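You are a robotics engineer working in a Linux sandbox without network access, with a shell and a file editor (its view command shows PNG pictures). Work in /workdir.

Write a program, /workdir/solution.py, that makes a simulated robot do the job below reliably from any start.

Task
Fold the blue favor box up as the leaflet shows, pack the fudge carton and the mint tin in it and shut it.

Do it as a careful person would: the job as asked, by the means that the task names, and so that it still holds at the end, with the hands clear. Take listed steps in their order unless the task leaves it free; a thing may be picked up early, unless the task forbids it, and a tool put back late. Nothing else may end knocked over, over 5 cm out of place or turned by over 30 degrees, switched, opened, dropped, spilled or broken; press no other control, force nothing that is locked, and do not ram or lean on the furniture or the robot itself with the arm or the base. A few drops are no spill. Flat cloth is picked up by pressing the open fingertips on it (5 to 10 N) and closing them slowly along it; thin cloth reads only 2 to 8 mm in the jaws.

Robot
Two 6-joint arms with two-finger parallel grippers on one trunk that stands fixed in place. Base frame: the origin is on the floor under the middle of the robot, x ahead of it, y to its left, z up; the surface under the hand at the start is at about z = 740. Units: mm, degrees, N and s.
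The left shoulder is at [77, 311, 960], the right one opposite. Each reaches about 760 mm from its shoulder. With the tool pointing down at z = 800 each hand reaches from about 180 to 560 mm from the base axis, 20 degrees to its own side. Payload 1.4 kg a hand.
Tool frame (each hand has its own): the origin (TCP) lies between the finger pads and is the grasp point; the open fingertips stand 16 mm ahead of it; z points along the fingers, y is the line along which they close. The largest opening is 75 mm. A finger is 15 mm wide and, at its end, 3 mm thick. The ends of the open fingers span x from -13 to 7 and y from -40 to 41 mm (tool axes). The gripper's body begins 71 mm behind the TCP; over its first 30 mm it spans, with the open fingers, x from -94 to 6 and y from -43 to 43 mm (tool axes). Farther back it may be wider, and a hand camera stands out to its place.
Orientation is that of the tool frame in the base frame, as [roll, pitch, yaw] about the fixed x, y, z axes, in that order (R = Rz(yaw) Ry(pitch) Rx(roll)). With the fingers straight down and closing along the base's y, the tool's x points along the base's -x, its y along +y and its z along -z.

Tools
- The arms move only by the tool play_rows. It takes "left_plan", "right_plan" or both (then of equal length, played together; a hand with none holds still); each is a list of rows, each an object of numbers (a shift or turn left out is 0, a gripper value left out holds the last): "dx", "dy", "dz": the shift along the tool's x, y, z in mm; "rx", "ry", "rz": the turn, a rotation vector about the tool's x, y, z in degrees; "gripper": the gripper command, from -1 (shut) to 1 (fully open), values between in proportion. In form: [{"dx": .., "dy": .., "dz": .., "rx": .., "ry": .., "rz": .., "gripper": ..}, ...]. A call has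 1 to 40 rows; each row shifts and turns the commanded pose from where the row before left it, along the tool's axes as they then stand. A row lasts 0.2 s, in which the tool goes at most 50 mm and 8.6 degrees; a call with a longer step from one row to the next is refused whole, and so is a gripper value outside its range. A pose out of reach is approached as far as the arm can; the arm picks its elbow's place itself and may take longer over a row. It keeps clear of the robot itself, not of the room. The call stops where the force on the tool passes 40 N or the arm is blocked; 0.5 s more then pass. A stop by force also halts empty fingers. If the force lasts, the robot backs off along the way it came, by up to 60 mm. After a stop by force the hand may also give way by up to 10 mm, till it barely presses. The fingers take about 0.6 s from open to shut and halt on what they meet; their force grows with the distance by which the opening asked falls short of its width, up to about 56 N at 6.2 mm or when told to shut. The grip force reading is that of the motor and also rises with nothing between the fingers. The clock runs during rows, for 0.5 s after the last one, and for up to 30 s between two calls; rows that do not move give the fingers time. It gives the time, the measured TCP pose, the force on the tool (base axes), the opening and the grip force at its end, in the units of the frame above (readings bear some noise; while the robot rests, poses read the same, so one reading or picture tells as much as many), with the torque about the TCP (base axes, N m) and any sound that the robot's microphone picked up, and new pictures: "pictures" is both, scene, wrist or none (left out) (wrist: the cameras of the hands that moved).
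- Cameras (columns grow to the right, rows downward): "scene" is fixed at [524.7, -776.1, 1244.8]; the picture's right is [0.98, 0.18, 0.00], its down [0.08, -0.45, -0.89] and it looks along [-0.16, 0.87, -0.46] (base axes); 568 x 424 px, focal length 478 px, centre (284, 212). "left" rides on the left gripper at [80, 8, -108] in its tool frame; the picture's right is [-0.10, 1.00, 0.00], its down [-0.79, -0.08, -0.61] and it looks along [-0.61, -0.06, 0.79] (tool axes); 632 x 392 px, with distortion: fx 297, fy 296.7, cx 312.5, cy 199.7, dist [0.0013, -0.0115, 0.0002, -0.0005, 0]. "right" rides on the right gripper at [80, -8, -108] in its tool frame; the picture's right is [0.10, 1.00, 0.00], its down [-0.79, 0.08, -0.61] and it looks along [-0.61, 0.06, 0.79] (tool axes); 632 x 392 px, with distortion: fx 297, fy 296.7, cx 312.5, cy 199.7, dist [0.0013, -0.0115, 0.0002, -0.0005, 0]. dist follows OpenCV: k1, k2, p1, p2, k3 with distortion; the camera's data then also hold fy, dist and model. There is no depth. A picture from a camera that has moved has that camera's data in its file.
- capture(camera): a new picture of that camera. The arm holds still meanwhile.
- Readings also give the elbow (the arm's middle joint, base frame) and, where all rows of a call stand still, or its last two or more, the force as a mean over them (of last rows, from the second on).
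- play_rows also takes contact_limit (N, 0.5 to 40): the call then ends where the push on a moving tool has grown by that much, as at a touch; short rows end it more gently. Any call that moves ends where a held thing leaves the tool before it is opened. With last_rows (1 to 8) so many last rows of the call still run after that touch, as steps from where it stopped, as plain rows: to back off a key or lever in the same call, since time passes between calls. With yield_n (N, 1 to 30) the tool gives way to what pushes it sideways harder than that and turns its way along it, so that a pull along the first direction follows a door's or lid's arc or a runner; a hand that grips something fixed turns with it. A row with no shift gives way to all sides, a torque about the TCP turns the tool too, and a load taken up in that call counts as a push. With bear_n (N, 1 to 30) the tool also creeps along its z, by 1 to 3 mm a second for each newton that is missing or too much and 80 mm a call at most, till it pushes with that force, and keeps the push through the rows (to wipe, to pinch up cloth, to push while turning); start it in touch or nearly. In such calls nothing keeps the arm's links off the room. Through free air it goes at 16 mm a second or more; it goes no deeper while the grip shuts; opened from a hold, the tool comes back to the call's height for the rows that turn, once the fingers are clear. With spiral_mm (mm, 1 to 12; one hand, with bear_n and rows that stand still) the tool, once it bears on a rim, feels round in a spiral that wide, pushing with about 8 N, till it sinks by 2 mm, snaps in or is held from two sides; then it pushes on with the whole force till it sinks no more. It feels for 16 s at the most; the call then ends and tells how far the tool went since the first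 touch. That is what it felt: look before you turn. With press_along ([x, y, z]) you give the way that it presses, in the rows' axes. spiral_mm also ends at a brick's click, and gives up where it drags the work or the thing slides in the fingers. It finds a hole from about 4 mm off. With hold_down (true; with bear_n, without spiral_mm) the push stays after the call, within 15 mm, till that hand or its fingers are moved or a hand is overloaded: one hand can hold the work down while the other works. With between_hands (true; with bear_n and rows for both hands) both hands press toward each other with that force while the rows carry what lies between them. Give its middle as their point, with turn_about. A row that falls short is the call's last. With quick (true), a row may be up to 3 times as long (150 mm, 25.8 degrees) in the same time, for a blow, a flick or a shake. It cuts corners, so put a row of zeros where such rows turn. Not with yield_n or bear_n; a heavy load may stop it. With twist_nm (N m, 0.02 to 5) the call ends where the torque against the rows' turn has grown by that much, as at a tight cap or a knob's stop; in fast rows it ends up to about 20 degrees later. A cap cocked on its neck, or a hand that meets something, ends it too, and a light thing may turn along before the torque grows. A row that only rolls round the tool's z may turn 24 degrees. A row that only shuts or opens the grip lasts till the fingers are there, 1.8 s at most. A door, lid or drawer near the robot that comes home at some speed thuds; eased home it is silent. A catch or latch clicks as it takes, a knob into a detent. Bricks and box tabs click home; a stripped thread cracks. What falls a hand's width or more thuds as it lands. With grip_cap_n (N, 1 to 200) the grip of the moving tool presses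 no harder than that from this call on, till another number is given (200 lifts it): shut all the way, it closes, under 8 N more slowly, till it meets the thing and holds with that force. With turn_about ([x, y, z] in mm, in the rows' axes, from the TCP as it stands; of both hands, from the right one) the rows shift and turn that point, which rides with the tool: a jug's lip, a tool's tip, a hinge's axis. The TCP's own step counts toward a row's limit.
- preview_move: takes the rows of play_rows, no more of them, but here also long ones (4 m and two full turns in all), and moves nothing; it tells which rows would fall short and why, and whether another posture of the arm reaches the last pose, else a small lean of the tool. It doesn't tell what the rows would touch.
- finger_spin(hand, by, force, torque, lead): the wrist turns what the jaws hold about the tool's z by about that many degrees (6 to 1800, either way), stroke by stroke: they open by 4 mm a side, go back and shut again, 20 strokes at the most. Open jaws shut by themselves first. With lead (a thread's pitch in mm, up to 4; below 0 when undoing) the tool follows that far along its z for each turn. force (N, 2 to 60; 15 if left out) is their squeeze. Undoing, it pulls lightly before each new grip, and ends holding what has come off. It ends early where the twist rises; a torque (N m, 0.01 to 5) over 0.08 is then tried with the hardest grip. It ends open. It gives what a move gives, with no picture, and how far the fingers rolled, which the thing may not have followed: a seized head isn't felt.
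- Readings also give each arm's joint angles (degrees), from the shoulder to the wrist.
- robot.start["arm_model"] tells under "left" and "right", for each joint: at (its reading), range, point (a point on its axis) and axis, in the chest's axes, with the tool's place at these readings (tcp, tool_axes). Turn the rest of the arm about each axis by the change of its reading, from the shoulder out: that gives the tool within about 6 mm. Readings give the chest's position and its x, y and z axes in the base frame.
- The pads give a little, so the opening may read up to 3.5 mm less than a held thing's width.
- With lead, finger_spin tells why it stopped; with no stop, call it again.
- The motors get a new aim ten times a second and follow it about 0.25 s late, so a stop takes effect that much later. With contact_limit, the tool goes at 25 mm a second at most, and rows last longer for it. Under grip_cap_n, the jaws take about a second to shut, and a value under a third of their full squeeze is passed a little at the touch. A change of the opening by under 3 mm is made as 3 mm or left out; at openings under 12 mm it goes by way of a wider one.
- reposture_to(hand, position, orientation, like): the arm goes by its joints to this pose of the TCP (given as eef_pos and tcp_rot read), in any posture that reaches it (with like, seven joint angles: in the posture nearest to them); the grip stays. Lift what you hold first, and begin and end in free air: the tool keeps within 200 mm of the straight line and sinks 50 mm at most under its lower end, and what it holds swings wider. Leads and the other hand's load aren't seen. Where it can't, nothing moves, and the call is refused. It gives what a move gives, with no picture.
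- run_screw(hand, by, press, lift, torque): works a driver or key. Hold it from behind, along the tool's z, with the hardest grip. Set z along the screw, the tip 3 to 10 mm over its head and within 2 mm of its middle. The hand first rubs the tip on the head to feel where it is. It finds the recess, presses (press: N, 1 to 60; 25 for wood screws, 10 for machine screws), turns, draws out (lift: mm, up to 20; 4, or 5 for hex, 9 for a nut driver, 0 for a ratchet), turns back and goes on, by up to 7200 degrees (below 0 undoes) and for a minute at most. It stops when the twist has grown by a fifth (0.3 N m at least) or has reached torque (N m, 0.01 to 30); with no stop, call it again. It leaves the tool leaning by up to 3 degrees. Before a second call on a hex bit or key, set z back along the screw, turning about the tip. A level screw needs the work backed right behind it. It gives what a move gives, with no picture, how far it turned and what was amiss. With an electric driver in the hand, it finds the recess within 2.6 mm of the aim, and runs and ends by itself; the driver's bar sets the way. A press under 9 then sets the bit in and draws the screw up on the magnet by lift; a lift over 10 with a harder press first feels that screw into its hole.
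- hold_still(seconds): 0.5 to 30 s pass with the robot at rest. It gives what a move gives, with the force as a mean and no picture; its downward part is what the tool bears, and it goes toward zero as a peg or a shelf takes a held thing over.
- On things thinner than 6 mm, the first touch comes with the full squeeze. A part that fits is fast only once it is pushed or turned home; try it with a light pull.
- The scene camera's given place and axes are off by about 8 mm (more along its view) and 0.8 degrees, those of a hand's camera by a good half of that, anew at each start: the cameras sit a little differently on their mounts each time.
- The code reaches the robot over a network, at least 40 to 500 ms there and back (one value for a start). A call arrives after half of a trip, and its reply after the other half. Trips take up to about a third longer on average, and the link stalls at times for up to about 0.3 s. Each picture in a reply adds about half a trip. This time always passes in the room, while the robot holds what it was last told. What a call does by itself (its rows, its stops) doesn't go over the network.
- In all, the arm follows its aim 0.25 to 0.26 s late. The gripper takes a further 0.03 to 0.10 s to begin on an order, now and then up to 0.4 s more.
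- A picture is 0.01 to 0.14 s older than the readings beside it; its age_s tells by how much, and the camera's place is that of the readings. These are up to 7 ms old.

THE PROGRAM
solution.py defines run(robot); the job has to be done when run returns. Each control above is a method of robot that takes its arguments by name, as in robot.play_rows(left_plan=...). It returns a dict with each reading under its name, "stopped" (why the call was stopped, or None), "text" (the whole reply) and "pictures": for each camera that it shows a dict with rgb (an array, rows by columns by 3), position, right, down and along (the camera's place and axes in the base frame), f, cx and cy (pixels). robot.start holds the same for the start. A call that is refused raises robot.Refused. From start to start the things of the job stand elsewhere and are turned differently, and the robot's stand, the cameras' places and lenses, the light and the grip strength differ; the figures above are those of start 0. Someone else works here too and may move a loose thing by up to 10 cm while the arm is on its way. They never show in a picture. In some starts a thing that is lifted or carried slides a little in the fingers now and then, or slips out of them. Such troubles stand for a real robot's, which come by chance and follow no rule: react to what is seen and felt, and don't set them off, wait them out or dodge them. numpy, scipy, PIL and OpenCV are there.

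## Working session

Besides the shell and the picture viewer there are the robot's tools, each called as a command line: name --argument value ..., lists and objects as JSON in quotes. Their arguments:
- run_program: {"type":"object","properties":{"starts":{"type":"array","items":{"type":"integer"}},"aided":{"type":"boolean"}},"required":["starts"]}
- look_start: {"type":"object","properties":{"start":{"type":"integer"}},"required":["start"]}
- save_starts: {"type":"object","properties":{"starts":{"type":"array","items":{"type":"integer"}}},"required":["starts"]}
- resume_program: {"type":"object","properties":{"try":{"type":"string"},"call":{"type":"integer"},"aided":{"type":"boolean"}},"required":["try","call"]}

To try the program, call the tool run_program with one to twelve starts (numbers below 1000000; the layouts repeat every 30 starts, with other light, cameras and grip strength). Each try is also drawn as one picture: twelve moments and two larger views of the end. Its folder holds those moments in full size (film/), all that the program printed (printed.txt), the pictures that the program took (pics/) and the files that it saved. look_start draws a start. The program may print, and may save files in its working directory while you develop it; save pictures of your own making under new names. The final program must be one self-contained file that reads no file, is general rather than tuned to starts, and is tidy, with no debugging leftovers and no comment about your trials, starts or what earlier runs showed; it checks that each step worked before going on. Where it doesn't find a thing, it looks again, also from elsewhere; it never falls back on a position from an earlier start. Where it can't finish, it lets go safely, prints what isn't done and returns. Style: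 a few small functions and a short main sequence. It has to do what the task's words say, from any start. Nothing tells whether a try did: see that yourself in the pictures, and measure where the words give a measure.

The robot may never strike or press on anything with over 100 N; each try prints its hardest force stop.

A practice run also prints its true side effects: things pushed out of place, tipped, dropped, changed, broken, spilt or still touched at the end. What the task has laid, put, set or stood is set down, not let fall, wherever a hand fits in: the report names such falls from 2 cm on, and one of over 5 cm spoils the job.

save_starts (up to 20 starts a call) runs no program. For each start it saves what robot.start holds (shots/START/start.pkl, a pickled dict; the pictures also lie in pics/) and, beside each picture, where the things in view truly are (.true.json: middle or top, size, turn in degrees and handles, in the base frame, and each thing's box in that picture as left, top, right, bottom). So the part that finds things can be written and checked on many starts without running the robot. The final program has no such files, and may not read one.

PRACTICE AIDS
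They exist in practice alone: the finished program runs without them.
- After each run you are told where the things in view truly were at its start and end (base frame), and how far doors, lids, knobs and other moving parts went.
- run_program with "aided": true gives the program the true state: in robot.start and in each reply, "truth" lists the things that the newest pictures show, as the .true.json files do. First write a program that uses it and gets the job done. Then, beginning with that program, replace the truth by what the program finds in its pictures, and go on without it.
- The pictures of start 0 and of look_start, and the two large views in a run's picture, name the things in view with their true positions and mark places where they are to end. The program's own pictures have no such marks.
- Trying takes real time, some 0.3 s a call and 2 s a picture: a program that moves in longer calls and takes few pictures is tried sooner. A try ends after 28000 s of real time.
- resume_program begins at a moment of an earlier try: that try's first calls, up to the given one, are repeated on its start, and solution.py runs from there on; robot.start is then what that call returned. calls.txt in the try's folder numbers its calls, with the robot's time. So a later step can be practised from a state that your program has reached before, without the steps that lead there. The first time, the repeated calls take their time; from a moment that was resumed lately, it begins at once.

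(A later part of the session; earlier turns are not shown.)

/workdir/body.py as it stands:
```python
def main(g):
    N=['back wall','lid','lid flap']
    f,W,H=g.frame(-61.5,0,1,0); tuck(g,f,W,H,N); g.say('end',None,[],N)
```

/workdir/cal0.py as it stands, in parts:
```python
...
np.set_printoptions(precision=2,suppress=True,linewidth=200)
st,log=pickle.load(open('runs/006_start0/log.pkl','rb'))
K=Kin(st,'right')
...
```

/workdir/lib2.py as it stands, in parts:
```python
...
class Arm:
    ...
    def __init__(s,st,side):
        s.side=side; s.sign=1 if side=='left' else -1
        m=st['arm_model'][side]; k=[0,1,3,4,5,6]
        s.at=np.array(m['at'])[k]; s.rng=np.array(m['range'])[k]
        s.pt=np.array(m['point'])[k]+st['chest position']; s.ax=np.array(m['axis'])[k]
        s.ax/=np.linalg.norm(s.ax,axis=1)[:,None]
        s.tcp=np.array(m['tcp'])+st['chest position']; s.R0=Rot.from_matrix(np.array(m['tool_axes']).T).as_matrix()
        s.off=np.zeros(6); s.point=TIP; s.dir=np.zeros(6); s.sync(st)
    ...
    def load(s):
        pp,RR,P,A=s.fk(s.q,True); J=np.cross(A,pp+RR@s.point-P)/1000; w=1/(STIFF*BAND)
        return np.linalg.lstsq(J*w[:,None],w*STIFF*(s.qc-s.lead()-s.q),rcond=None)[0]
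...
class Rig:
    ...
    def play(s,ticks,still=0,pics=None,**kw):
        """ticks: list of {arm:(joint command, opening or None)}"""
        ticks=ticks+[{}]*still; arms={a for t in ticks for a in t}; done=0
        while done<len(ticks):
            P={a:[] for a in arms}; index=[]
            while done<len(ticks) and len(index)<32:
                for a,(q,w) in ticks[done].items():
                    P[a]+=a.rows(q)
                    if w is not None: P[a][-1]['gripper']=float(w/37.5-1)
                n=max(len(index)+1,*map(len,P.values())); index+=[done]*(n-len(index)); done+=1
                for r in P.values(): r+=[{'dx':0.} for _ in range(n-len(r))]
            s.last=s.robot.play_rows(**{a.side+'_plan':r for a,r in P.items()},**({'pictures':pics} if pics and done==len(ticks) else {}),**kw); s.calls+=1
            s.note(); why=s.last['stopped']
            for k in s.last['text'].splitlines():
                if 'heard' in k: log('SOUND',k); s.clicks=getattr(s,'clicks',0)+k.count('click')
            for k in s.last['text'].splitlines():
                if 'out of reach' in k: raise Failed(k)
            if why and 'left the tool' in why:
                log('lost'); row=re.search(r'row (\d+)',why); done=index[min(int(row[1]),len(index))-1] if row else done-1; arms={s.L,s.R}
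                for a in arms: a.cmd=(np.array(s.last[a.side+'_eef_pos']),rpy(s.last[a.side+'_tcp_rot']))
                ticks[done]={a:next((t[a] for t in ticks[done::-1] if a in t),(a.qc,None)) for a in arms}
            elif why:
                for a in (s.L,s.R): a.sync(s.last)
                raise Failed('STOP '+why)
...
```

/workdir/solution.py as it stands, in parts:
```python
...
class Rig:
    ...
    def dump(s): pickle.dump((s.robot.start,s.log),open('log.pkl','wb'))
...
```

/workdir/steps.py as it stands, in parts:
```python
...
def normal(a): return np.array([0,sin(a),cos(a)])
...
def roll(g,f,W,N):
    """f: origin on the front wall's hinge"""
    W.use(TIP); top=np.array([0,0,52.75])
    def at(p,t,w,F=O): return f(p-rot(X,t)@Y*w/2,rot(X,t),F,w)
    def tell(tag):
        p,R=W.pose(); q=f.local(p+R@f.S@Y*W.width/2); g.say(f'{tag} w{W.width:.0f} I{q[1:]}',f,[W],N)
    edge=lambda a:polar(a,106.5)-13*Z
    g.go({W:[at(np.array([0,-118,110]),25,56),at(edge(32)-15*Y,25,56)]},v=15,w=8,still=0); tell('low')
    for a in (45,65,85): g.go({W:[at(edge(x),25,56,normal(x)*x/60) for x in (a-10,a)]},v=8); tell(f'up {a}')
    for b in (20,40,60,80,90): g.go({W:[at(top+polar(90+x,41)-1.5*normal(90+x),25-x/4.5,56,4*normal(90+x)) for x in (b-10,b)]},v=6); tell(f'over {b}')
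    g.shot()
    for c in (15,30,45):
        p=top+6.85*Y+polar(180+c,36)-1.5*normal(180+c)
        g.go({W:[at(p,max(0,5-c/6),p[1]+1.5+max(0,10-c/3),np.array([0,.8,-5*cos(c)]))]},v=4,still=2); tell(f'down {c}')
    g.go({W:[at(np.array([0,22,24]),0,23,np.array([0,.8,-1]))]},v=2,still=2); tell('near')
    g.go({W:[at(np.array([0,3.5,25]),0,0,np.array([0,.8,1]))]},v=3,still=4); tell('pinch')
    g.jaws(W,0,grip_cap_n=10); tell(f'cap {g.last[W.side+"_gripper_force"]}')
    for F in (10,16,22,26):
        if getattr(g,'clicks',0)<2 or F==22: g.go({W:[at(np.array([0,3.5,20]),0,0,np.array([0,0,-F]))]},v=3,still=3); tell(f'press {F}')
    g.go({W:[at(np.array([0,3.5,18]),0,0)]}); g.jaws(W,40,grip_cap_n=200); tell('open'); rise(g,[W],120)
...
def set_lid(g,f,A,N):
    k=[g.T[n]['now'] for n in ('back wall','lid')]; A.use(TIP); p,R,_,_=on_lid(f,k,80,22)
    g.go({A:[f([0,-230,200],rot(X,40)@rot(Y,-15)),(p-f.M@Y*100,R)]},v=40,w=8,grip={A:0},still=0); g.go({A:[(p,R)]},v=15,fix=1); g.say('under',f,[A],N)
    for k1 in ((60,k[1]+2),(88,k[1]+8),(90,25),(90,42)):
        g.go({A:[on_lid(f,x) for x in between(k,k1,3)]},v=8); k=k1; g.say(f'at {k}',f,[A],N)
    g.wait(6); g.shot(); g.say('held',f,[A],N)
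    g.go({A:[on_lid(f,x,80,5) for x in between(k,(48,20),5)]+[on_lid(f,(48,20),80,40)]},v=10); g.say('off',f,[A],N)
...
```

View /workdir/v/m.png

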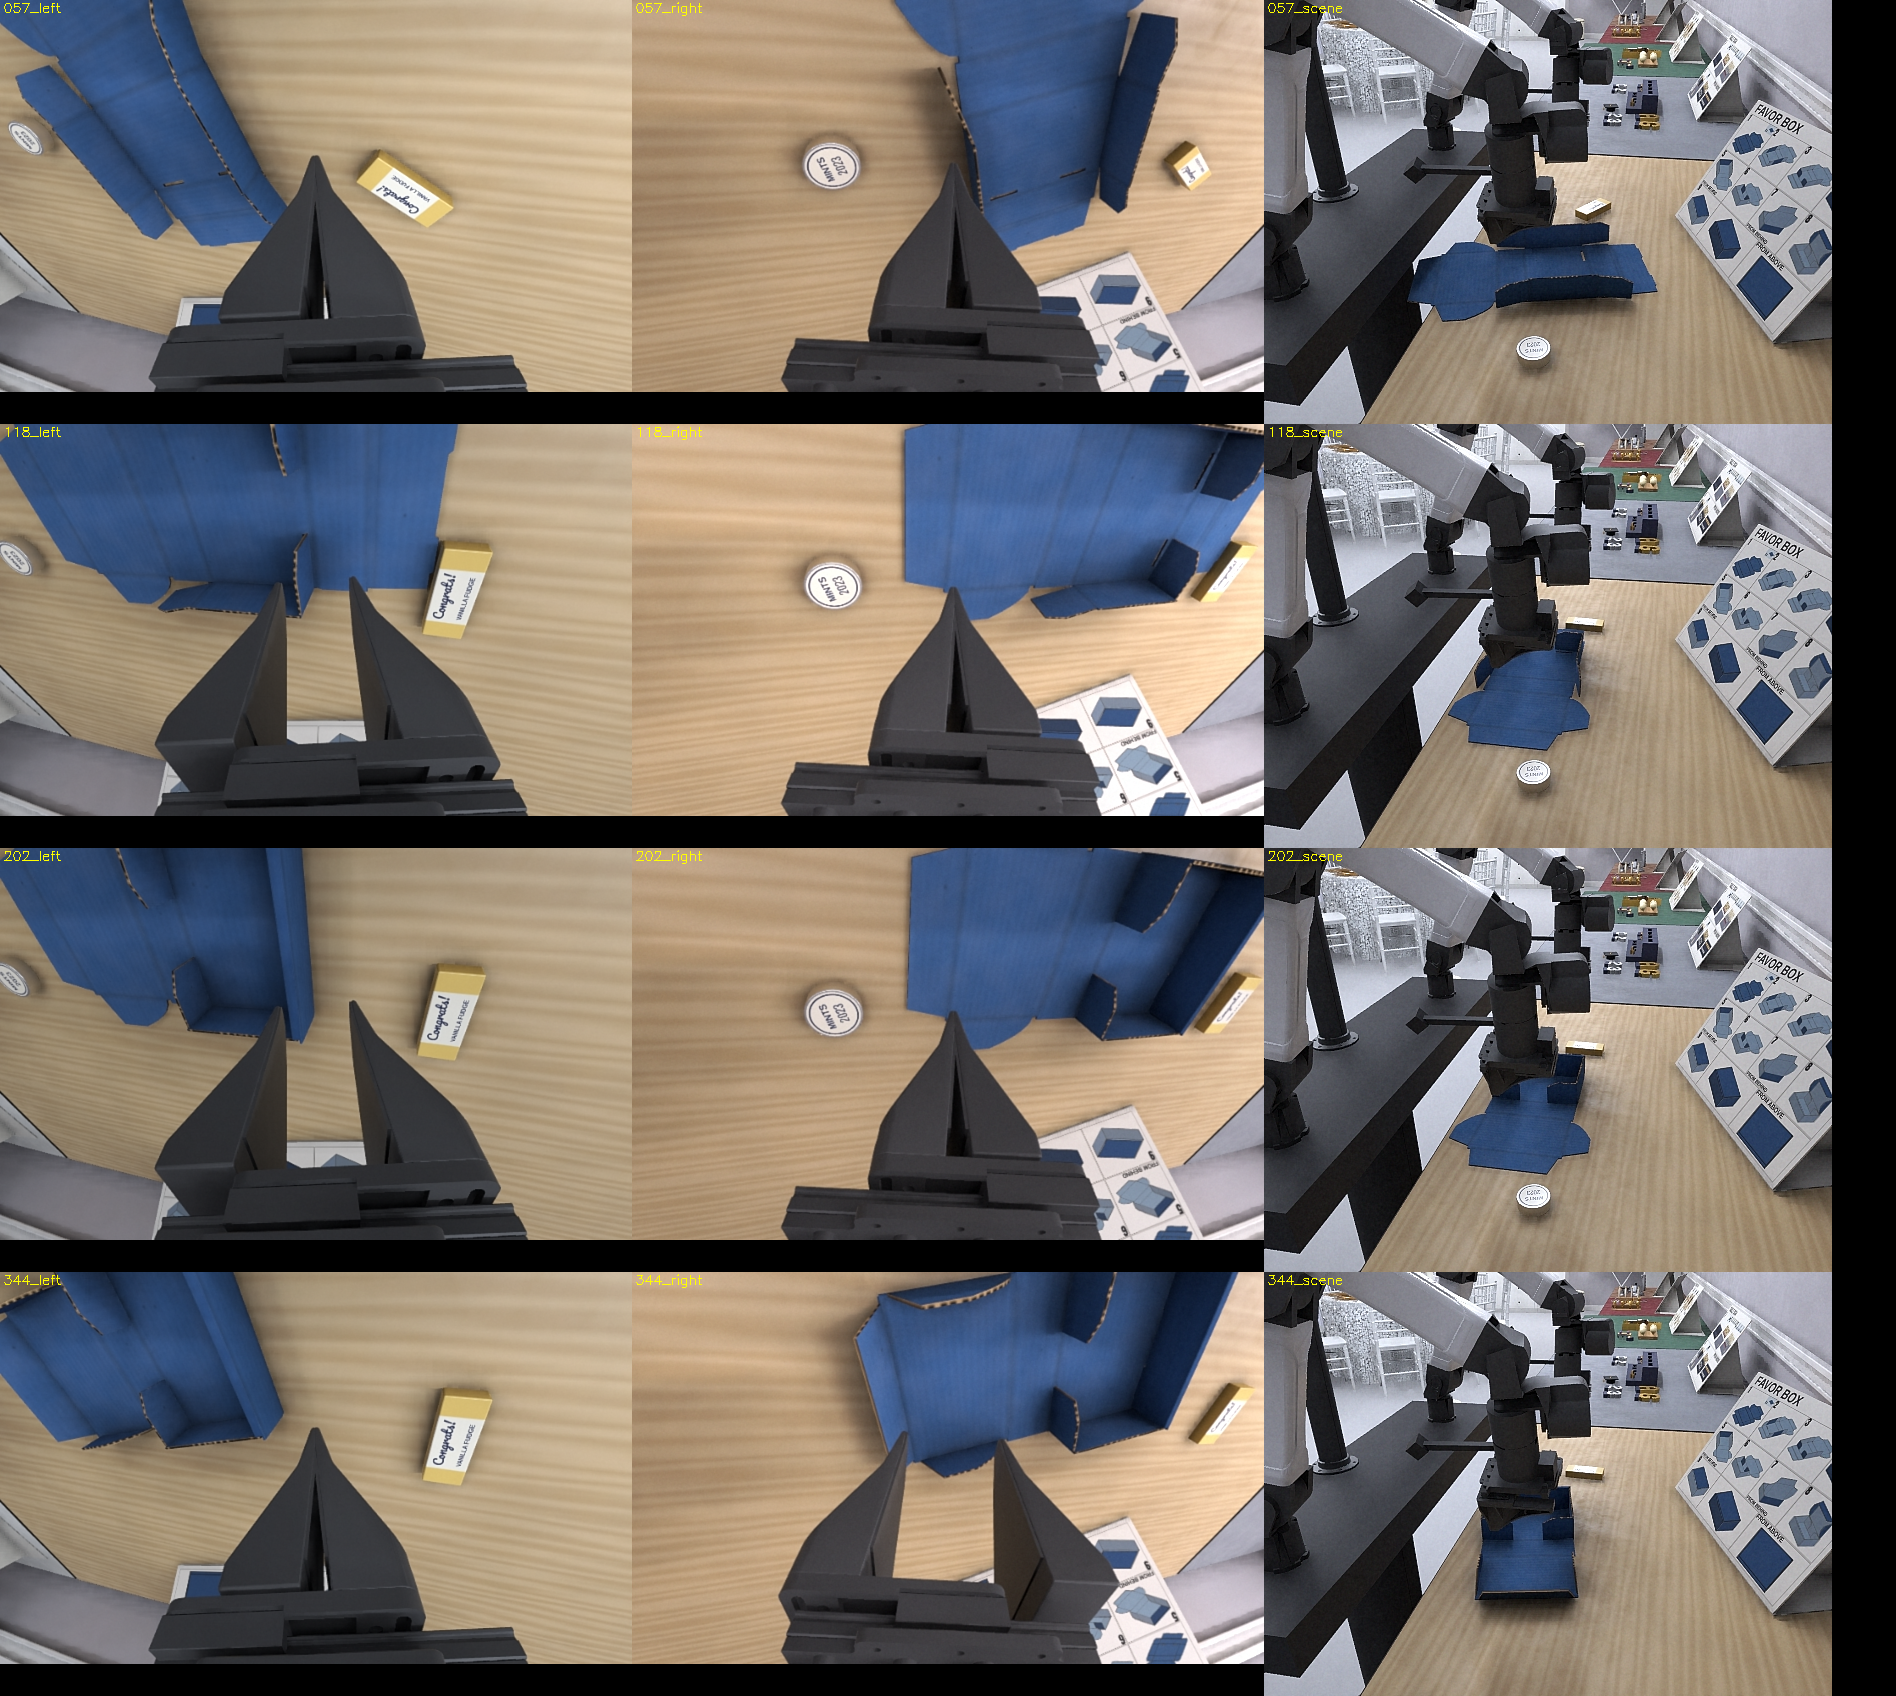

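```bash
cd /workdir
mkdir -p src && cat > src/a_base.py <<'E'
"""Folds the blue favor box, packs the fudge carton and the mint tin in it and shuts it.

Units are mm, degrees and N. The card is followed with the hand cameras, whose pictures also
calibrate the arms. Folded card springs back, so each crease is bent well past its angle and held.
"""
import re
from collections import namedtuple

import cv2
import numpy as np
from scipy.ndimage import binary_fill_holes, map_coordinates
from scipy.spatial.transform import Rotation

X, Y, Z = np.eye(3)
ZERO = np.zeros(3)
DOWN = np.diag([-1., 1, -1])  # the tool's axes with the fingers straight down
TIP = np.array([0, 0, 16.])  # between the fingertips, in tool axes
TABLE = 740.
SIDES = {'left': 1, 'right': -1}


class Failed(Exception):
    """A step did not go as it should."""


# ---------------------------------------------------------------- geometry

def cos(angle):
    return np.cos(np.radians(angle))


def sin(angle):
    return np.sin(np.radians(angle))


def wrap(angle, period=360):
    return (angle + period / 2) % period - period / 2


def heading(vector):
    return np.degrees(np.arctan2(vector[1], vector[0]))


def unit(vectors):
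    return vectors / (np.linalg.norm(vectors, axis=-1, keepdims=True) + 1e-12)


def rot(axis, angle):
    x, y, z = axis
    cross = np.array([[0, -z, y], [z, 0, -x], [-y, x, 0]])
    return np.eye(3) + sin(angle) * cross + (1 - cos(angle)) * cross @ cross


def turned(vector):
    return rot(unit(vector), np.linalg.norm(vector))


def rotvec(matrix):
    return Rotation.from_matrix(matrix).as_rotvec(degrees=True)


def between(start, end, count):
    return np.linspace(start, end, count + 1)[1:]

E
cat > src/b_card.py <<'E'

# ---------------------------------------------------------------- the card

def across(u0, u1, v0, v1=None):
    return [(u0, -v0), (u1, -(v1 or v0)), (u1, v1 or v0), (u0, v0)]


# Each panel's parent and outline on the flat blank: u runs from the base's middle toward the front
# wall, v along that wall. The edge from the last corner to the first is the panel's hinge.
OUTLINES = {
    'base': (None, across(-61.5, 61.5, 86.5)),
    'front wall': ('base', across(61.5, 112.75, 86.5)),
    'wall top': ('front wall', across(112.75, 119.6, 83)),
    'inner wall': ('wall top', across(119.6, 168, 82.5)),
    'back wall': ('base', across(-61.5, -112.5, 86)),
    'lid': ('back wall', across(-112.5, -225.6, 82)),
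    'lid flap': ('lid', across(-225.6, -270, 79, 66)),
    **{f'{side} {name}': (parent.format(side), [(u, -sign * v) for u, v in corners])
       for side, sign in SIDES.items() for name, parent, corners in (
           ('side', 'base', [(-58, 86.5), (-58, 137.8), (58, 137.8), (58, 86.5)]),
           ('front ear', '{} side', [(58, 88.5), (118, 88.5), (118, 126), (100, 136), (58, 136)]),
           ('back ear', '{} side', [(-58, 88.5), (-116, 88.5), (-116, 126), (-98, 136), (-58, 136)]),
           ('lid wing', 'lid', [(-114, 82), (-125, 100), (-145, 116), (-168, 127), (-203, 127), (-218.5, 82)]),
           ('tab', 'inner wall', [(168, 30), (171, 33), (171, 64), (168, 67)]))}}
NAMES = list(OUTLINES)


class Card:
    """The blank as hinged slabs, 3 mm thick, with sample points on their rims and faces."""

    def __init__(self):
        self.planes = np.tile([0, 0, 1, 1.5], (len(NAMES), 8, 1))
        self.planes[:, 1, 2] = -1
        self.hinges, rims, faces, middles = [], [], [], []
        for i, (_, corners) in enumerate(OUTLINES.values()):
            ends = np.c_[corners, np.zeros(len(corners))]
            for k, (a, b) in enumerate(zip(np.roll(ends, 1, 0), ends)):
                out = unit(np.cross(b - a, Z))
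                out *= np.sign(out @ (a - ends.mean(0)))
                self.planes[i, k + 2] = *out, out @ a
                middles.append((i, k + 2, (a + b) / 2 + out))
                if k == 0:
                    self.hinges.append((a, np.cross(Z, out)))
                count = int(np.linalg.norm(b - a) / 7)
                rims += [(i, *(a + (b - a) * (j + .5) / count + z * Z), *unit(b - a))
                         for j in range(count) for z in (-1.5, 1.5)]
            faces += [(i, u, v, 0) for u in range(-266, 172, 16) for v in range(-132, 133, 22)
                      if self.covers([u, v, 0])[i]]
        self.blue = np.ones((len(NAMES), 8), bool)  # cut edges show the card's brown core
        for i, k, point in middles:
            self.blue[i, k] = self.covers(point).any()
        self.rims, self.faces = np.array(rims), np.array(faces, float)

    def covers(self, point):
        return (self.planes[..., :3] @ point <= self.planes[..., 3]).all(1)

    def places(self, pose, angles):
        """Every panel's turn and shift, for the box's x, y and heading and its hinge angles."""
        turns, shifts = [rot(Z, pose[2])], [np.array([pose[0], pose[1], TABLE + 1.5])]
        for name, (point, axis), angle in list(zip(NAMES, self.hinges, angles))[1:]:
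            parent = NAMES.index(OUTLINES[name][0])
            turns.append(turns[parent] @ rot(axis, angle))
            shifts.append(shifts[parent] + (turns[parent] - turns[-1]) @ point)
        return np.array(turns), np.array(shifts)

    @staticmethod
    def put(samples, places):
        panel = samples[:, 0].astype(int)
        return np.einsum('nij,nj->ni', places[0][panel], samples[:, 1:4]) + places[1][panel]

    def cast(self, eye, rays, places):
        """How far each ray goes to the card, and whether it meets blue there."""
        normals = self.planes[..., :3] @ places[0].transpose(0, 2, 1)
        room = self.planes[..., 3] - np.einsum('pkj,pj->pk', normals, eye - places[1])
        slope = (rays @ normals.reshape(-1, 3).T).reshape(len(rays), *room.shape) + 1e-12
        reach = room / slope
        entries = np.where(slope < 0, reach, 0)
        depth = entries.max(2)
        depth[(depth >= np.where(slope > 0, reach, np.inf).min(2))] = np.inf
        ray, panel = np.arange(len(rays)), depth.argmin(1)
        depth = depth[ray, panel]
        return depth, self.blue[panel, entries[ray, panel].argmax(1)] & np.isfinite(depth)


CARD = Card()

E
cat > src/c_arm.py <<'E'

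# ---------------------------------------------------------------- the arms

# A waypoint: a point of the tool, the tool's axes, the force to push with, the jaws' opening.
Way = namedtuple('Way', 'point axes force opening', defaults=(ZERO, None))


class Arm:
    """One arm's kinematics. Its commands lead the soft joints by their friction and their give."""
    STIFFNESS = np.radians([80, 80, 80, 10, 10, 10])  # N m per degree
    FRICTION = np.array([.35, 1.5, .9, 1.5, 1.2, .8])  # degrees by which each joint trails
    SAG = np.array([0, 0, .1, -.5, 0, 0])

    def __init__(self, start, side):
        model, joints = start['arm_model'][side], [0, 1, 3, 4, 5, 6]
        chest, chest_axes = np.array(start['chest position']), np.array(start['chest axes'])
        self.side, self.sign = side, SIDES[side]
        self.home, self.range = np.array(model['at'])[joints], np.array(model['range'])[joints]
        self.pivots = np.array(model['point'])[joints] @ chest_axes + chest
        self.axes = unit(np.array(model['axis'])[joints] @ chest_axes)
        self.tcp = np.array(model['tcp']) @ chest_axes + chest
        self.tool = Rotation.from_matrix((np.array(model['tool_axes']) @ chest_axes).T).as_matrix()
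        self.offsets, self.lag, self.way = np.zeros(6), np.zeros((2, 6)), np.zeros(6)
        self.point, self.opening = TIP, 75
        self.read(start)
        self.restart()

    def read(self, reply):
        self.joints = np.delete(reply[self.side + '_joint angles'], 2)
        self.width = reply[self.side + '_width']
        axes = Rotation.from_euler('xyz', reply[self.side + '_tcp_rot'], degrees=True).as_matrix()
        self.reading = np.array(reply[self.side + '_eef_pos']), axes

    def restart(self):
        """Takes up the commands from where the arm is, as the robot does after a stop."""
        self.sent, self.goal = self.reading, Way(*self.pose())
        self.wanted, self.anchor, self.command = (self.joints.copy() for _ in range(3))

    def chain(self, joints):
        """The TCP, the tool's axes, and each joint's pivot and axis."""
        turn, shift, pivots, axes = np.eye(3), ZERO, [], []
        for pivot, axis, angle in zip(self.pivots, self.axes, joints - self.home):
            pivots.append(turn @ pivot + shift)
            axes.append(turn @ axis)
            turn = turn @ rot(axis, angle)
            shift = pivots[-1] - turn @ pivot
        return turn @ self.tcp + shift, turn @ self.tool, np.array(pivots), np.array(axes)

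    def pose(self):
        tcp, tool = self.chain(self.joints + self.offsets)[:2]
        return tcp + tool @ self.point, tool

    def use(self, point):
        """Waypoints refer to this point of the tool from now on."""
        self.goal = self.goal._replace(point=self.goal.point + self.goal.axes @ (point - self.point))
        self.point = np.array(point, float)

    def solve(self, way, joints):
        """The joint readings nearest to these that reach the waypoint, and the miss."""
        low, high = self.range[:, 0] + [5, 5, 12, 4, 4, 3], self.range[:, 1] - 4
        for _ in range(40):
            tcp, tool, pivots, axes = self.chain(joints + self.offsets)
            miss = np.r_[(way.point - way.axes @ self.point - tcp) / 200, np.radians(rotvec(way.axes @ tool.T))]
            if np.linalg.norm(miss) < 2e-4:
                break
            jacobian = np.c_[np.cross(axes, tcp - pivots) / 200, axes].T
            step = jacobian.T @ np.linalg.solve(jacobian @ jacobian.T + 1e-3 * np.eye(6), miss)
            joints = np.clip(joints + np.degrees(step) / max(1, 2 * np.abs(step).max()), low, high)
        return joints, 200 * np.linalg.norm(miss)

    def margin(self, way):
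        """How many degrees the joints keep from their limits at a waypoint."""
        bearing = heading(way.point - self.pivots[0])
        roll = np.clip(self.sign * wrap(heading(-way.axes[:, 0]) - bearing), -110, 110)
        joints, miss = self.solve(way, np.array([-self.sign * bearing, 45, 80, 60, 90, roll]))
        return min(*(joints - self.range[:, 0]), *(self.range[:, 1] - joints), joints[2] - 20) - miss

    def lead(self):
        friction = self.FRICTION.copy()
        friction[1] = .35 + .0037 * np.hypot(*(self.goal.point - self.pivots[0])[:2])
        return self.SAG + friction * self.way + np.where(self.way > 0, self.lag[1], self.lag[0])

    def count(self, way, speed, turn):
        """The number of rows to a waypoint."""
        return int(np.ceil(max(1, np.linalg.norm(way.point - self.goal.point) / speed,
                               np.linalg.norm(rotvec(self.goal.axes.T @ way.axes)) / turn,
                               np.linalg.norm(way.force - self.goal.force) / 3)))

    def advance(self, way, share):
        """Takes the goal a share of the way on; gives the joint command and the opening."""
        point, axes, force, _ = self.goal
        self.goal = Way(point + (way.point - point) * share, axes @ turned(rotvec(axes.T @ way.axes) * share),
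                        force + (way.force - force) * share)
        self.wanted, miss = self.solve(self.goal, self.wanted)
        if miss > 8:
            raise Failed(f'the {self.side} hand cannot reach {self.goal.point.round()}')
        moved = np.abs(self.wanted - self.anchor) > .12
        self.way[moved], self.anchor[moved] = np.sign(self.wanted - self.anchor)[moved], self.wanted[moved]
        tcp, tool, pivots, axes = self.chain(self.wanted)
        torques = np.cross(axes, tcp + tool @ self.point - pivots) @ self.goal.force / 1000
        self.command = self.wanted + self.lead() + torques / self.STIFFNESS
        if way.opening is None:
            return self.command, None
        self.opening += (way.opening - self.opening) * share
        return self.command, self.opening

    def nudge(self):
        """Learns from where the joints came to rest in free air, and commands what is missing."""
        miss, before = self.wanted - self.joints, self.lead()
        used = (self.way > 0).astype(int), np.arange(6)
        self.lag[used] = np.clip(self.lag[used] + miss, -self.FRICTION, self.FRICTION)
        short = np.abs(miss) > [.15, .15, .15, .3, .3, .6]
        self.way[short], self.anchor = np.sign(miss[short]), self.wanted.copy()
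        self.command = self.command + np.where(short, self.lead() - before, 0)
        return self.command, None

    def rows(self, command, opening):
        """The rows that take the commanded pose to that of these joint angles."""
        point, axes = self.sent
        self.sent = self.chain(np.clip(command, self.range[:, 0] + 1, self.range[:, 1] - 1))[:2]
        shift, turn = self.sent[0] - point, rotvec(axes.T @ self.sent[1])
        count = int(np.ceil(max(1, np.linalg.norm(shift) / 49, np.linalg.norm(turn) / 8.5)))
        steps = [np.r_[shift @ axes @ turned(turn * i / count), turn] / count for i in range(count)]
        rows = [dict(zip(('dx', 'dy', 'dz', 'rx', 'ry', 'rz'), step.tolist())) for step in steps]
        if opening is not None:
            rows[-1]['gripper'] = float(np.clip(opening / 37.5 - 1, -1, 1))
        return rows

E
cat > src/d_sight.py <<'E'

# ---------------------------------------------------------------- sight

class View:
    """One picture, with its colours sorted and the camera's place."""

    def __init__(self, picture, arm=None):
        self.lens, self.arm, self.joints = picture, arm, arm and arm.joints
        self.rgb = cv2.GaussianBlur(picture['rgb'].astype(np.float32), (0, 0), .7)
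        self.contrast = self.rgb[..., 2] - self.rgb[..., 0]
        self.blue = self.contrast / (self.rgb[..., 2] + self.rgb[..., 0] + 30)
        grey = cv2.morphologyEx(np.uint8(np.abs(self.blue - .02) < .12), cv2.MORPH_OPEN, np.ones((7, 7)))
        self.hidden = cv2.dilate(grey, np.ones((7, 7))).astype(np.float32)  # the robot, mostly
        self.cover = np.where(self.blue > .2, 1, self.hidden - 1)
        self.eye = np.array(picture['position'], float)
        self.axes = Rotation.from_matrix(np.array([picture[k] for k in ('right', 'down', 'along')]).T).as_matrix()
        if arm:
            tcp, tool = arm.reading
            self.mount = (self.eye - tcp) @ tool, tool.T @ self.axes

    def aim(self, errors):
        """Places a hand's camera, given the errors of the joints (lasting, passing) and of its mount."""
        self.tcp, self.tool = self.arm.chain(self.joints + errors[:6] + errors[6:12])[:2]
        self.eye = self.tcp + self.tool @ (self.mount[0] + errors[12:15])
        self.axes = self.tool @ turned(errors[15:]) @ self.mount[1]

    def project(self, points):
        local, lens = (points - self.eye) @ self.axes, self.lens
        x, y = np.moveaxis(local[..., :2] / np.maximum(local[..., 2:], 1e-3), -1, 0)
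        k1, k2, p1, p2, k3 = lens.get('dist', [0] * 5)
        r2 = np.minimum(x * x + y * y, 2.5)
        scale = 1 + r2 * (k1 + r2 * (k2 + r2 * k3))
        x, y = x * scale + 2 * p1 * x * y + p2 * (r2 + 2 * x * x), y * scale + 2 * p2 * x * y + p1 * (r2 + 2 * y * y)
        return np.stack([lens['f'] * x + lens['cx'], lens.get('fy', lens['f']) * y + lens['cy']], -1)

    @staticmethod
    def sample(image, pixels, outside=0., order=1):
        return map_coordinates(image, [pixels[..., 1], pixels[..., 0]], order=order, cval=outside)

    def edges(self, rims, places, reach):
        """The rim samples at which blue should end in this picture, and where it does so nearby.

        Gives those samples, their pixels, the direction out of the blue and the offset (or nan)."""
        points = CARD.put(rims, places)
        shown = self.sample(self.hidden, self.project(points), 1) == 0
        rims, points = rims[shown], points[shown]
        rays, distance = unit(points - self.eye), np.linalg.norm(points - self.eye, axis=1)
        along = np.einsum('nij,nj->ni', places[0][rims[:, 0].astype(int)], rims[:, 4:])
        aside = unit(np.cross(rays, along)) * 1.2 / self.lens['f']
        (depth1, blue1), (depth2, blue2) = (CARD.cast(self.eye, rays + k * aside, places) for k in (1, -1))
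        shown = (blue1 != blue2) & (CARD.cast(self.eye, rays, places)[0] > distance - 2)
        pixels = self.project(points[shown])
        out = unit(self.project(self.eye + (rays + aside * np.where(blue1, -1, 1)[:, None])[shown]) - pixels)
        steps = np.arange(-reach - 2, reach + 2.1, .5)
        line = pixels[:, None] + steps[:, None] * out[:, None]
        blue, contrast = self.sample(self.blue, line), self.sample(self.contrast, line)
        drop = contrast[:, 2:-6] - contrast[:, 6:-2]
        valid = (blue[:, :-8] > .2) & (blue[:, :-8] - blue[:, 7:-1] > .17) & (drop > 8)
        valid &= self.sample(self.hidden, line[:, 8:], 1) == 0
        best = (valid * drop * np.exp(-(steps[4:-4] / reach) ** 2)).argmax(1)
        weights = np.maximum(drop, 1e-3) ** 4 * (np.abs(np.arange(drop.shape[1]) - best[:, None]) <= 3)
        offsets = np.where(valid.any(1), weights @ steps[4:-4] / weights.sum(1), np.nan)
        return rims[shown], pixels, out, offsets


class Sight:
    """A running estimate of the box's place, its hinge angles and the errors of both arms."""
    POSE, ANGLES = slice(0, 3), slice(3, 3 + len(NAMES))
    ERRORS = {side: ANGLES_END + 18 * i + np.arange(18)
              for ANGLES_END in [ANGLES.stop] for i, side in enumerate(SIDES)}
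    PASSING = np.array([.1, .15, .15, .25, .25, .3])  # the joints' errors that change with posture

    def __init__(self):
        errors = np.r_[[1.5, 2, 2, 3, 3, 3], self.PASSING, [6] * 3, [.5] * 3]
        spread = np.r_[300, 300, 90, np.ones(len(NAMES)), errors, errors]
        self.state, self.covariance = np.zeros(len(spread)), np.diag(spread ** 2)
        self.state[0] = 420
        self.random = np.random.default_rng(0)

    def __getitem__(self, name):
        return self.state[3 + NAMES.index(name)]

    def __setitem__(self, name, angle):
        self.state[3 + NAMES.index(name)] = angle

    def forget(self, indices, spread):
        self.covariance[indices], self.covariance[:, indices] = 0, 0
        self.covariance[indices, indices] = np.square(spread)

    def loosen(self, views, moved):
        """Allows for what has changed since the last pictures."""
        self.covariance[self.POSE, self.POSE] += np.diag([moved, moved, moved / 3]) ** 2
        self.forget(np.arange(3, self.ANGLES.stop), np.clip(np.abs(self.state[self.ANGLES]) / 3, .2, 6))
        for view in views:
            passing = self.ERRORS[view.arm.side][6:12]
            self.state[passing] = 0
            self.forget(passing, self.PASSING)

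    def arrange(self, state, views):
        for view in views:
            if view.arm:
                view.aim(state[self.ERRORS[view.arm.side]])
        return CARD.places(state[self.POSE], state[self.ANGLES])

    def search(self, views, spread):
        """The box's place, within a spread, that best covers the blue in the pictures."""
        self.arrange(self.state, views)
        u, v, z = CARD.put(CARD.faces, CARD.places(ZERO, self.state[self.ANGLES])).T
        poses = self.state[self.POSE] + self.random.uniform(-1, 1, (int(20 * spread[0]) + 500, 3)) * spread
        for step in (20, 12, 7, 4, 2):
            x, y, turn = poses.T[..., None]
            points = np.stack([x + u * cos(turn) - v * sin(turn), y + u * sin(turn) + v * cos(turn), z + 0 * x], -1)
            scores = sum(view.sample(view.cover, view.project(points), order=0).sum(1) for view in views)
            best = poses[np.argsort(-scores)[:40]]
            poses = np.r_[best, np.repeat(best, 15, 0) + self.random.normal(0, step, (600, 3)) * [1, 1, .4]]
        return best[0]

    def scan(self, state, views, name):
        """The angle of one hinge that the pictures bear out best."""
        index, state, scores = NAMES.index(name), state.copy(), {}
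        for angle in range(-45, 150, 3):
            state[3 + index] = angle
            places = self.arrange(state, views)
            faces = CARD.put(CARD.faces[CARD.faces[:, 0] == index], places)
            scores[angle] = 0
            for view in views:
                offsets = view.edges(CARD.rims[CARD.rims[:, 0] == index], places, 4)[3]
                scores[angle] += np.sum(np.nan_to_num(np.exp(-offsets ** 2 / 6)) - .25)
                scores[angle] += np.minimum(view.sample(view.cover, view.project(faces)), 0).sum()
        return max(scores, key=scores.get)

    def settle(self, state, misses, noise):
        """One Gauss-Newton step toward the likeliest state; gives it and its covariance."""
        miss = misses(state)
        slopes = np.array([misses(state + step) - miss for step in np.eye(len(state)) * .01]).T / .01
        weights = 1 / (noise ** 2 + 4 * miss ** 2)
        known = np.linalg.inv(self.covariance)
        covariance = np.linalg.inv(slopes.T * weights @ slopes + known)
        return state - covariance @ (slopes.T @ (weights * miss) + known @ (state - self.state)), covariance

    def fit(self, state, views, reaches):
        """Draws the model onto the pictures' edges; gives it, its covariance and the share that matches."""
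        for reach in reaches:
            places = self.arrange(state, views)
            found = [view.edges(CARD.rims, places, reach) for view in views]
            offsets = np.concatenate([edge[3] for edge in found])

            def misses(trial):
                places = self.arrange(trial, views)
                moves = [np.sum((view.project(CARD.put(rims, places)) - pixels) * out, 1)
                         for view, (rims, pixels, out, _) in zip(views, found)]
                return (np.concatenate(moves) - offsets)[np.isfinite(offsets)]
            state, covariance = self.settle(state, misses, .5 + reach / 2)
        return state, covariance, np.sum(np.abs(offsets) < 1.5) / (len(offsets) + 10)

E
cat src/a_base.py src/b_card.py src/c_arm.py src/d_sight.py > core.py
cat > t3.py <<'E'
import pickle,sys,time
exec(open('core.py').read())
np.set_printoptions(precision=2,suppress=True,linewidth=200)
def draw(S,state,v,reach=4,sc=2):
    pl=S.arrange(state,[v]); r,p,o,off=v.edges(CARD.rims,pl,reach)
    im=cv2.resize(v.lens['rgb'][...,::-1].copy(),None,fx=sc,fy=sc,interpolation=cv2.INTER_CUBIC)
    for q,f in zip(p,off): cv2.circle(im,tuple(((q+.5)*sc).astype(int)),2,(0,0,255) if np.isnan(f) else (0,255,0) if abs(f)<1.5 else (0,255,255),-1)
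    return im
if __name__=='__main__':
  print(len(CARD.rims),len(CARD.faces))
  st,log=pickle.load(open('runs/006_start0/log.pkl','rb')); S=Sight(); A=Arm(st,'right')
  t=time.time(); v=View(st['pictures']['scene']); S.state[:3]=S.search([v],[250,400,180]); print(S.state[:3],time.time()-t)
  S.forget(np.arange(3),[15,15,3])
  for e in log:
    r=e['r']
    if r.get('pictures') and 'right' in r['pictures']:
        A.read(r); v=View(r['pictures']['right'],A); t=time.time(); S.loosen([v],0); x=S.state.copy(); x[:3]=S.search([v],[50,50,10]); t1=time.time()
        x,C,q=S.fit(x,[v],(24,16,10,6,4,3)); E=S.ERRORS['right']; S.arrange(S.state,[v]); e0=v.tcp; S.arrange(x,[v]); S.state,S.covariance=x,C
        print(f'{q:.2f} {t1-t:.1f} {time.time()-t1:.1f}',x[:3],x[E[:6]],v.tcp-e0)
  print(x[E]); cv2.imwrite('v/m.png',draw(S,x,v))
E
python3 t3.py
```

```text
1448 294
[400.2  -41.58  16.57] 0.2823636531829834
0.67 0.1 0.2 [388.63 -30.08  14.28] [-0.63 -0.46  0.37  2.34 -0.6  -2.93] [ -0.97 -12.35   4.88]
0.64 0.1 0.1 [393.25 -27.11  15.42] [-0.89  0.21  0.62  1.27 -0.08 -4.22] [ 3.12 -3.88 -6.63]
0.55 0.1 0.1 [395.1  -27.16  15.4 ] [-0.81  0.27  0.73  1.06 -0.07 -4.18] [-0.47  0.33 -1.27]
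0.62 0.1 0.2 [395.41 -25.62  15.09] [-0.97  0.47  0.55  1.17 -0.26 -4.01] [ 0.35 -0.82 -1.39]
0.63 0.1 0.1 [394.36 -27.56  15.25] [-0.97  0.01  1.12  1.09 -0.19 -4.17] [-1.42 -0.62  2.13]
0.60 0.1 0.2 [394.09 -28.96  15.25] [-0.9  -0.27  1.44  1.1   0.09 -4.1 ] [-2.25 -1.61 -1.03]
0.64 0.1 0.1 [392.6  -30.52  15.08] [-0.95 -0.54  1.85  1.05 -0.07 -3.99] [-1.58  1.7   1.47]
0.63 0.1 0.2 [392.38 -30.65  15.07] [-0.92 -0.62  2.25  0.82 -0.06 -3.98] [-2.17 -1.76 -1.4 ]
0.54 0.1 0.1 [391.19 -31.88  14.95] [-0.95 -0.82  2.59  0.67 -0.04 -3.88] [-0.09  1.64  0.99]
0.50 0.1 0.1 [391.33 -32.14  14.97] [-0.98 -0.85  2.65  0.66 -0.06 -3.92] [-0.87 -0.46 -0.3 ]
0.69 0.1 0.2 [391.6  -31.56  14.95] [-1.03 -0.59  2.22  0.96 -0.21 -4.02] [-0.11 -0.38 -0.29]
0.62 0.1 0.1 [392.19 -31.44  14.92] [-1.06 -0.56  2.15  0.95 -0.19 -4.  ] [0.66 0.59 1.34]
0.62 0.1 0.2 [392.38 -31.46  14.9 ] [-1.08 -0.53  2.06  1.01 -0.32 -3.99] [0.65 1.27 0.93]
0.68 0.1 0.2 [392.39 -31.5   14.91] [-1.09 -0.55  2.07  1.   -0.33 -4.02] [-0.09  0.36  0.77]
0.58 0.1 0.1 [392.39 -31.32  14.92] [-1.1  -0.53  2.04  1.02 -0.35 -4.05] [-0.23 -0.66 -1.13]
0.56 0.1 0.1 [392.51 -31.38  14.91] [-1.1  -0.52  2.04  1.02 -0.35 -4.06] [-0.42 -0.42 -0.86]
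0.56 0.1 0.2 [392.4  -31.37  14.95] [-1.09 -0.55  2.1   1.   -0.33 -4.04] [-0.55 -0.65 -1.16]
0.68 0.1 0.2 [391.82 -31.32  14.95] [-1.04 -0.6   2.26  0.94 -0.29 -4.  ] [-0.72 -1.74 -0.67]
0.57 0.1 0.1 [391.32 -31.32  14.97] [-1.01 -0.54  2.21  0.96 -0.29 -3.98] [1.42 0.19 0.08]
0.73 0.1 0.2 [391.25 -31.03  14.99] [-1.   -0.5   2.15  0.96 -0.31 -4.  ] [2.03 0.15 1.1 ]
0.61 0.1 0.2 [391.57 -30.85  15.02] [-1.01 -0.49  2.15  0.92 -0.36 -4.02] [-0.34  0.18 -1.54]
0.64 0.1 0.1 [391.47 -30.59  15.01] [-1.   -0.48  2.12  0.95 -0.37 -4.02] [-0.71 -1.39 -0.99]
0.52 0.1 0.1 [391.61 -30.62  15.01] [-1.01 -0.47  2.12  0.92 -0.38 -4.01] [ 0.62  0.42 -0.36]
0.52 0.1 0.1 [391.5  -30.9   14.95] [-1.02 -0.43  2.12  0.91 -0.37 -3.99] [-0.74  1.05 -0.69]
[-1.02 -0.43  2.12  0.91 -0.37 -3.99  0.11  0.02  0.01  0.02 -0.25 -0.21 -1.2  -5.34 -5.62 -0.04 -0.1  -0.02]
```

View /workdir/v/m.png

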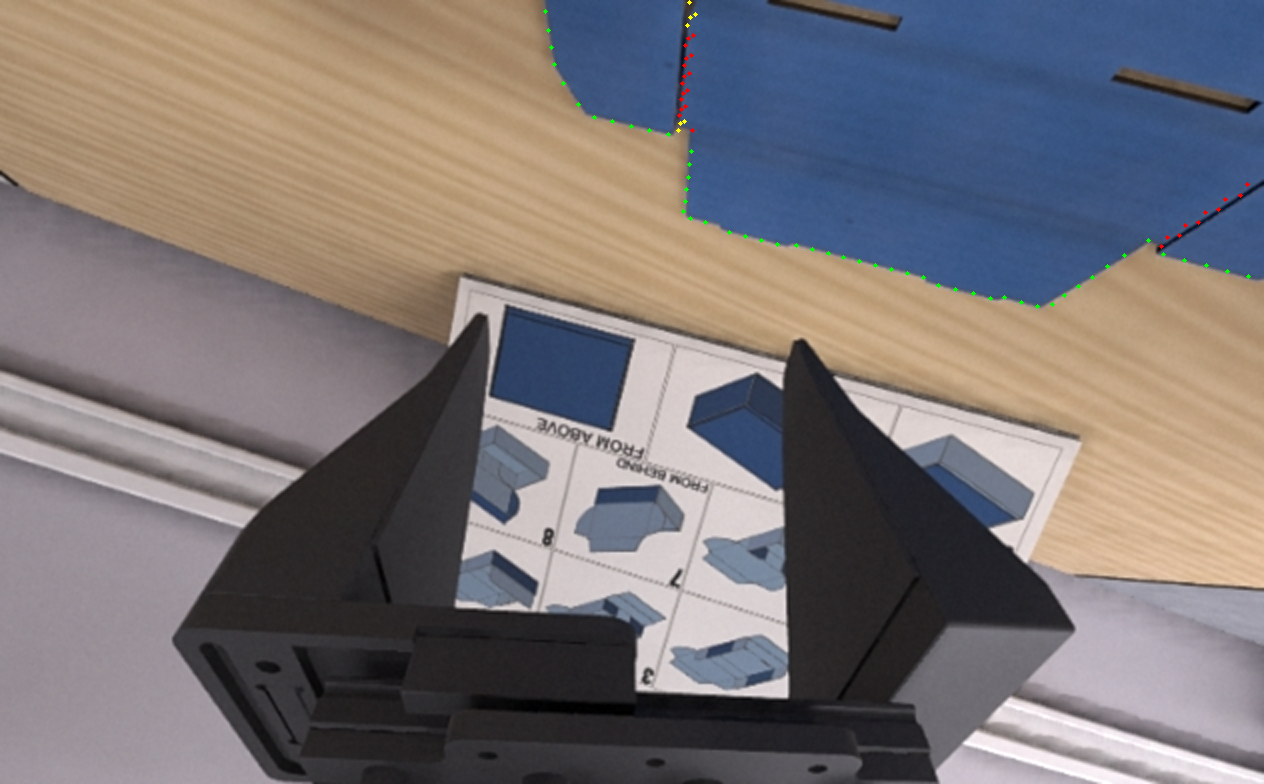

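```bash
cd /workdir && cat > src/e_rig.py <<'E'

# ---------------------------------------------------------------- the robot

class Rig:
    """Moves both arms through waypoints and keeps the estimate of the box up to date."""

    def __init__(self, robot):
        self.robot, self.sight, self.clicks = robot, Sight(), 0
        self.left, self.right = self.arms = [Arm(robot.start, side) for side in SIDES]

    def take(self, reply):
        for arm in self.arms:
            arm.read(reply)
        self.clicks += sum(line.count('click') for line in reply['text'].splitlines() if 'heard' in line)
        return reply

    def play(self, ticks, **options):
        """Plays ticks, each of which gives some arms a joint command and an opening."""
        arms, done = {arm for tick in ticks for arm in tick}, 0
        while done < len(ticks):
            plans, origins = {arm: [] for arm in arms}, []
            while done < len(ticks) and len(origins) < 32:
                for arm, order in ticks[done].items():
                    plans[arm] += arm.rows(*order)
                origins += [done] * max(1, max(map(len, plans.values())) - len(origins))
                for rows in plans.values():
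                    rows += [{'dx': 0.} for _ in range(len(origins) - len(rows))]
                done += 1
            reply = self.take(self.robot.play_rows(**{a.side + '_plan': p for a, p in plans.items()}, **options))
            stop = reply['stopped'] or 'out of reach' in reply['text'] and 'a hand could not follow its path'
            if stop and 'left the tool' in stop:  # the caller checks what it holds; the rest is played again
                row = re.search(r'row (\d+)', stop)
                done, arms = origins[min(int(row[1]), len(origins)) - 1 if row else -1], self.arms
                for arm in arms:
                    arm.sent = arm.reading
                    ticks[done][arm] = next((t[arm] for t in ticks[done::-1] if arm in t), (arm.command, None))
            elif stop:
                for arm in self.arms:
                    arm.restart()
                raise Failed(stop)

    def move(self, paths, speed=20, turn=6, rest=1, fix=0):
        """Takes each arm through its waypoints at so many mm and degrees a row; fix trims the end."""
        ticks = []
        for stage in range(max(map(len, paths.values()))):
            ways = {arm: path[stage] for arm, path in paths.items() if stage < len(path)}
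            count = max(arm.count(way, speed, turn) for arm, way in ways.items())
            ticks += [{arm: arm.advance(way, 1 / left) for arm, way in ways.items()} for left in range(count, 0, -1)]
        self.play(ticks + [{} for _ in range(rest)])
        for _ in range(fix):
            self.play([{arm: arm.nudge() for arm in paths}, {}])

    def travel(self, paths, **options):
        self.move(paths, **{'speed': 40, 'turn': 8, 'rest': 0, **options})

    def grip(self, arm, opening, **options):
        arm.opening = opening
        self.play([{arm: (arm.command, opening)}, {}, {}], **options)

    def wait(self, seconds):
        self.take(self.robot.hold_still(seconds=seconds))

    def view(self, arm):
        view = View(self.take(self.robot.capture(camera=arm.side))['pictures'][arm.side], arm)
        self.sight.arrange(self.sight.state, [view])
        return view
E
cat > dev0.py <<'E'

# ======== dev hooks
import pickle
np.set_printoptions(precision=0, suppress=True, linewidth=200)
def log(*a): open('log.txt','a').write(' '.join(map(str,a))+'\n')
TRUTH={}; CALLS=[0]; REC=[]
_take=Rig.take
def take(self,reply):
    CALLS[0]+=1; self.last=reply
    TRUTH.update({t['name'].replace('blue favor box','').strip() or 'box':t for t in reply.get('truth',[])})
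    for k in reply['text'].splitlines():
        if 'heard' in k or 'out of reach' in k: log('   !',k[:150])
    if reply['stopped']: log('   ! stop',reply['stopped'][:200])
    if reply.get('pictures'): REC.append(dict(r=reply,way=[a.way.copy() for a in self.arms],cmd=[a.command.copy() for a in self.arms]))
    return _take(self,reply)
Rig.take=take
E
cat > body.py <<'E'
def run(robot):
    g=Rig(robot); rng=np.random.default_rng(5)
    b=[t for t in robot.start['truth'] if t['name']=='blue favor box'][0]; c=np.r_[b['centre'][:2],TABLE]+rot(Z,b['yaw']-90)@[-50,0,0]
    home=lambda a:Way(np.array([300,a.sign*400,TABLE+150]),DOWN)
    try:
        g.travel({a:[home(a)] for a in g.arms})
        for a in g.arms:
            n=0
            while n<16:
                R=rot(Z,rng.uniform(-60,60))@rot(X,-a.sign*rng.uniform(-30,50))@rot(Y,rng.uniform(-25,25))@DOWN
                d=R@unit(np.array([-.45,0,.9])); h=rng.uniform(60,190)
                if d[2]>-.6: continue
                p=c+np.r_[rng.uniform(-90,90,2),0]+d*h/d[2]; w=Way(p,R)
                if a.margin(w)<8 or not 240<p[0]<540 or p[1]*a.sign<-150: continue
                try:
                    import copy; t=copy.deepcopy(a); k=t.count(w,40,8)
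                    for l in range(k,0,-1): t.advance(w,1/l)
                except Failed: continue
                g.travel({a:[w]},rest=3); g.view(a); n+=1
            g.travel({a:[Way(np.array([330,a.sign*250,TABLE+130]),DOWN),home(a)]})
        a=g.right; g.wait(1); log(a.sent[0],a.reading[0])
        r=g.take(robot.reposture_to(hand='right',position=[340,-330,900],orientation=[180,0,180])); log(r['text']); a.restart(); a.sent=(np.array([340,-330,900.]),DOWN)
        for p in ([400,-300,850],[300,-400,890],[340,-330,880]):
            g.travel({a:[Way(np.array(p,float),DOWN)]},rest=3); log(p,a.pose()[0],(a.joints-a.wanted)*10)
    except Failed as e: log('FAILED',e)
    pickle.dump((robot.start,REC),open('log.pkl','wb'))
E
cat src/a_base.py src/b_card.py src/c_arm.py src/d_sight.py src/e_rig.py dev0.py body.py > solution.py; python3 -c "
import pickle
for i in range(30):
    s=pickle.load(open(f'shots/{i}/start.pkl','rb')); print(i,s['chest position'],s['chest axes'] if i<2 else '',end=' ')
print(s['arm_model']['left'])"
```

```text
0 [-0.1, -0.0, 959.9] [[1.0, 0.0, 0.0], [0.0, 1.0, 0.0], [0.0, 0.0, 1.0]] 1 [-0.0, 0.0, 960.0] [[1.0, 0.0, 0.0], [0.0, 1.0, 0.0], [0.0, 0.0, 1.0]] 2 [0.1, -0.1, 960.1]  3 [0.1, 0.2, 960.1]  4 [-0.0, -0.1, 959.9]  5 [-0.0, -0.2, 960.0]  6 [0.0, 0.1, 960.1]  7 [0.1, -0.1, 960.1]  8 [-0.2, 0.0, 959.9]  9 [-0.0, -0.0, 960.1]  10 [0.0, -0.2, 959.9]  11 [-0.2, 0.1, 960.1]  12 [0.1, -0.0, 960.1]  13 [0.0, -0.0, 960.1]  14 [0.2, 0.0, 959.9]  15 [0.0, 0.2, 959.9]  16 [-0.0, 0.1, 960.1]  17 [-0.1, -0.1, 960.0]  18 [-0.1, -0.0, 960.0]  19 [-0.2, -0.0, 959.9]  20 [-0.0, -0.1, 960.2]  21 [0.1, -0.0, 960.0]  22 [-0.1, 0.0, 960.1]  23 [-0.0, 0.1, 960.1]  24 [-0.1, -0.0, 960.0]  25 [-0.0, -0.1, 960.2]  26 [0.0, -0.0, 960.0]  27 [-0.1, -0.1, 959.8]  28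 [-0.1, -0.1, 960.1]  29 [0.0, 0.1, 960.0]  {'at': [-48.72, 2.5, 0.0, 93.43, 83.49, 90.81, -47.73], 'range': [[-148.0, 173.0], [-88.0, 118.0], [0.0, 0.0], [2.0, 175.0], [-88.0, 88.0], [2.0, 178.0], [-118.0, 118.0]], 'point': [[60.0, 300.0, -40.9], [73.2, 315.0, 0.0], [73.2, 315.0, 0.0], [80.8, 323.7, 263.7], [245.7, 511.5, 298.1], [272.2, 541.7, 224.5], [246.0, 512.6, 188.8]], 'axis': [[0.0, 0.0, -1.0], [-0.7515, 0.6597, 0.0], [0.0, 0.0, 0.0], [-0.7515, 0.6597, 0.0], [-0.7515, 0.6597, 0.0], [0.6597, 0.7515, 0.01], [0.004, -0.0168, 0.9999]], 'slides': [False, False, False, False, False, False, False], 'tcp': [201.5, 514.1, 58.0], 'tool_axes': [[-0.9998, -0.0175, 0.0037], [-0.0174, 0.9997, 0.0169], [-0.004, 0.0168, -0.9999]]}
```

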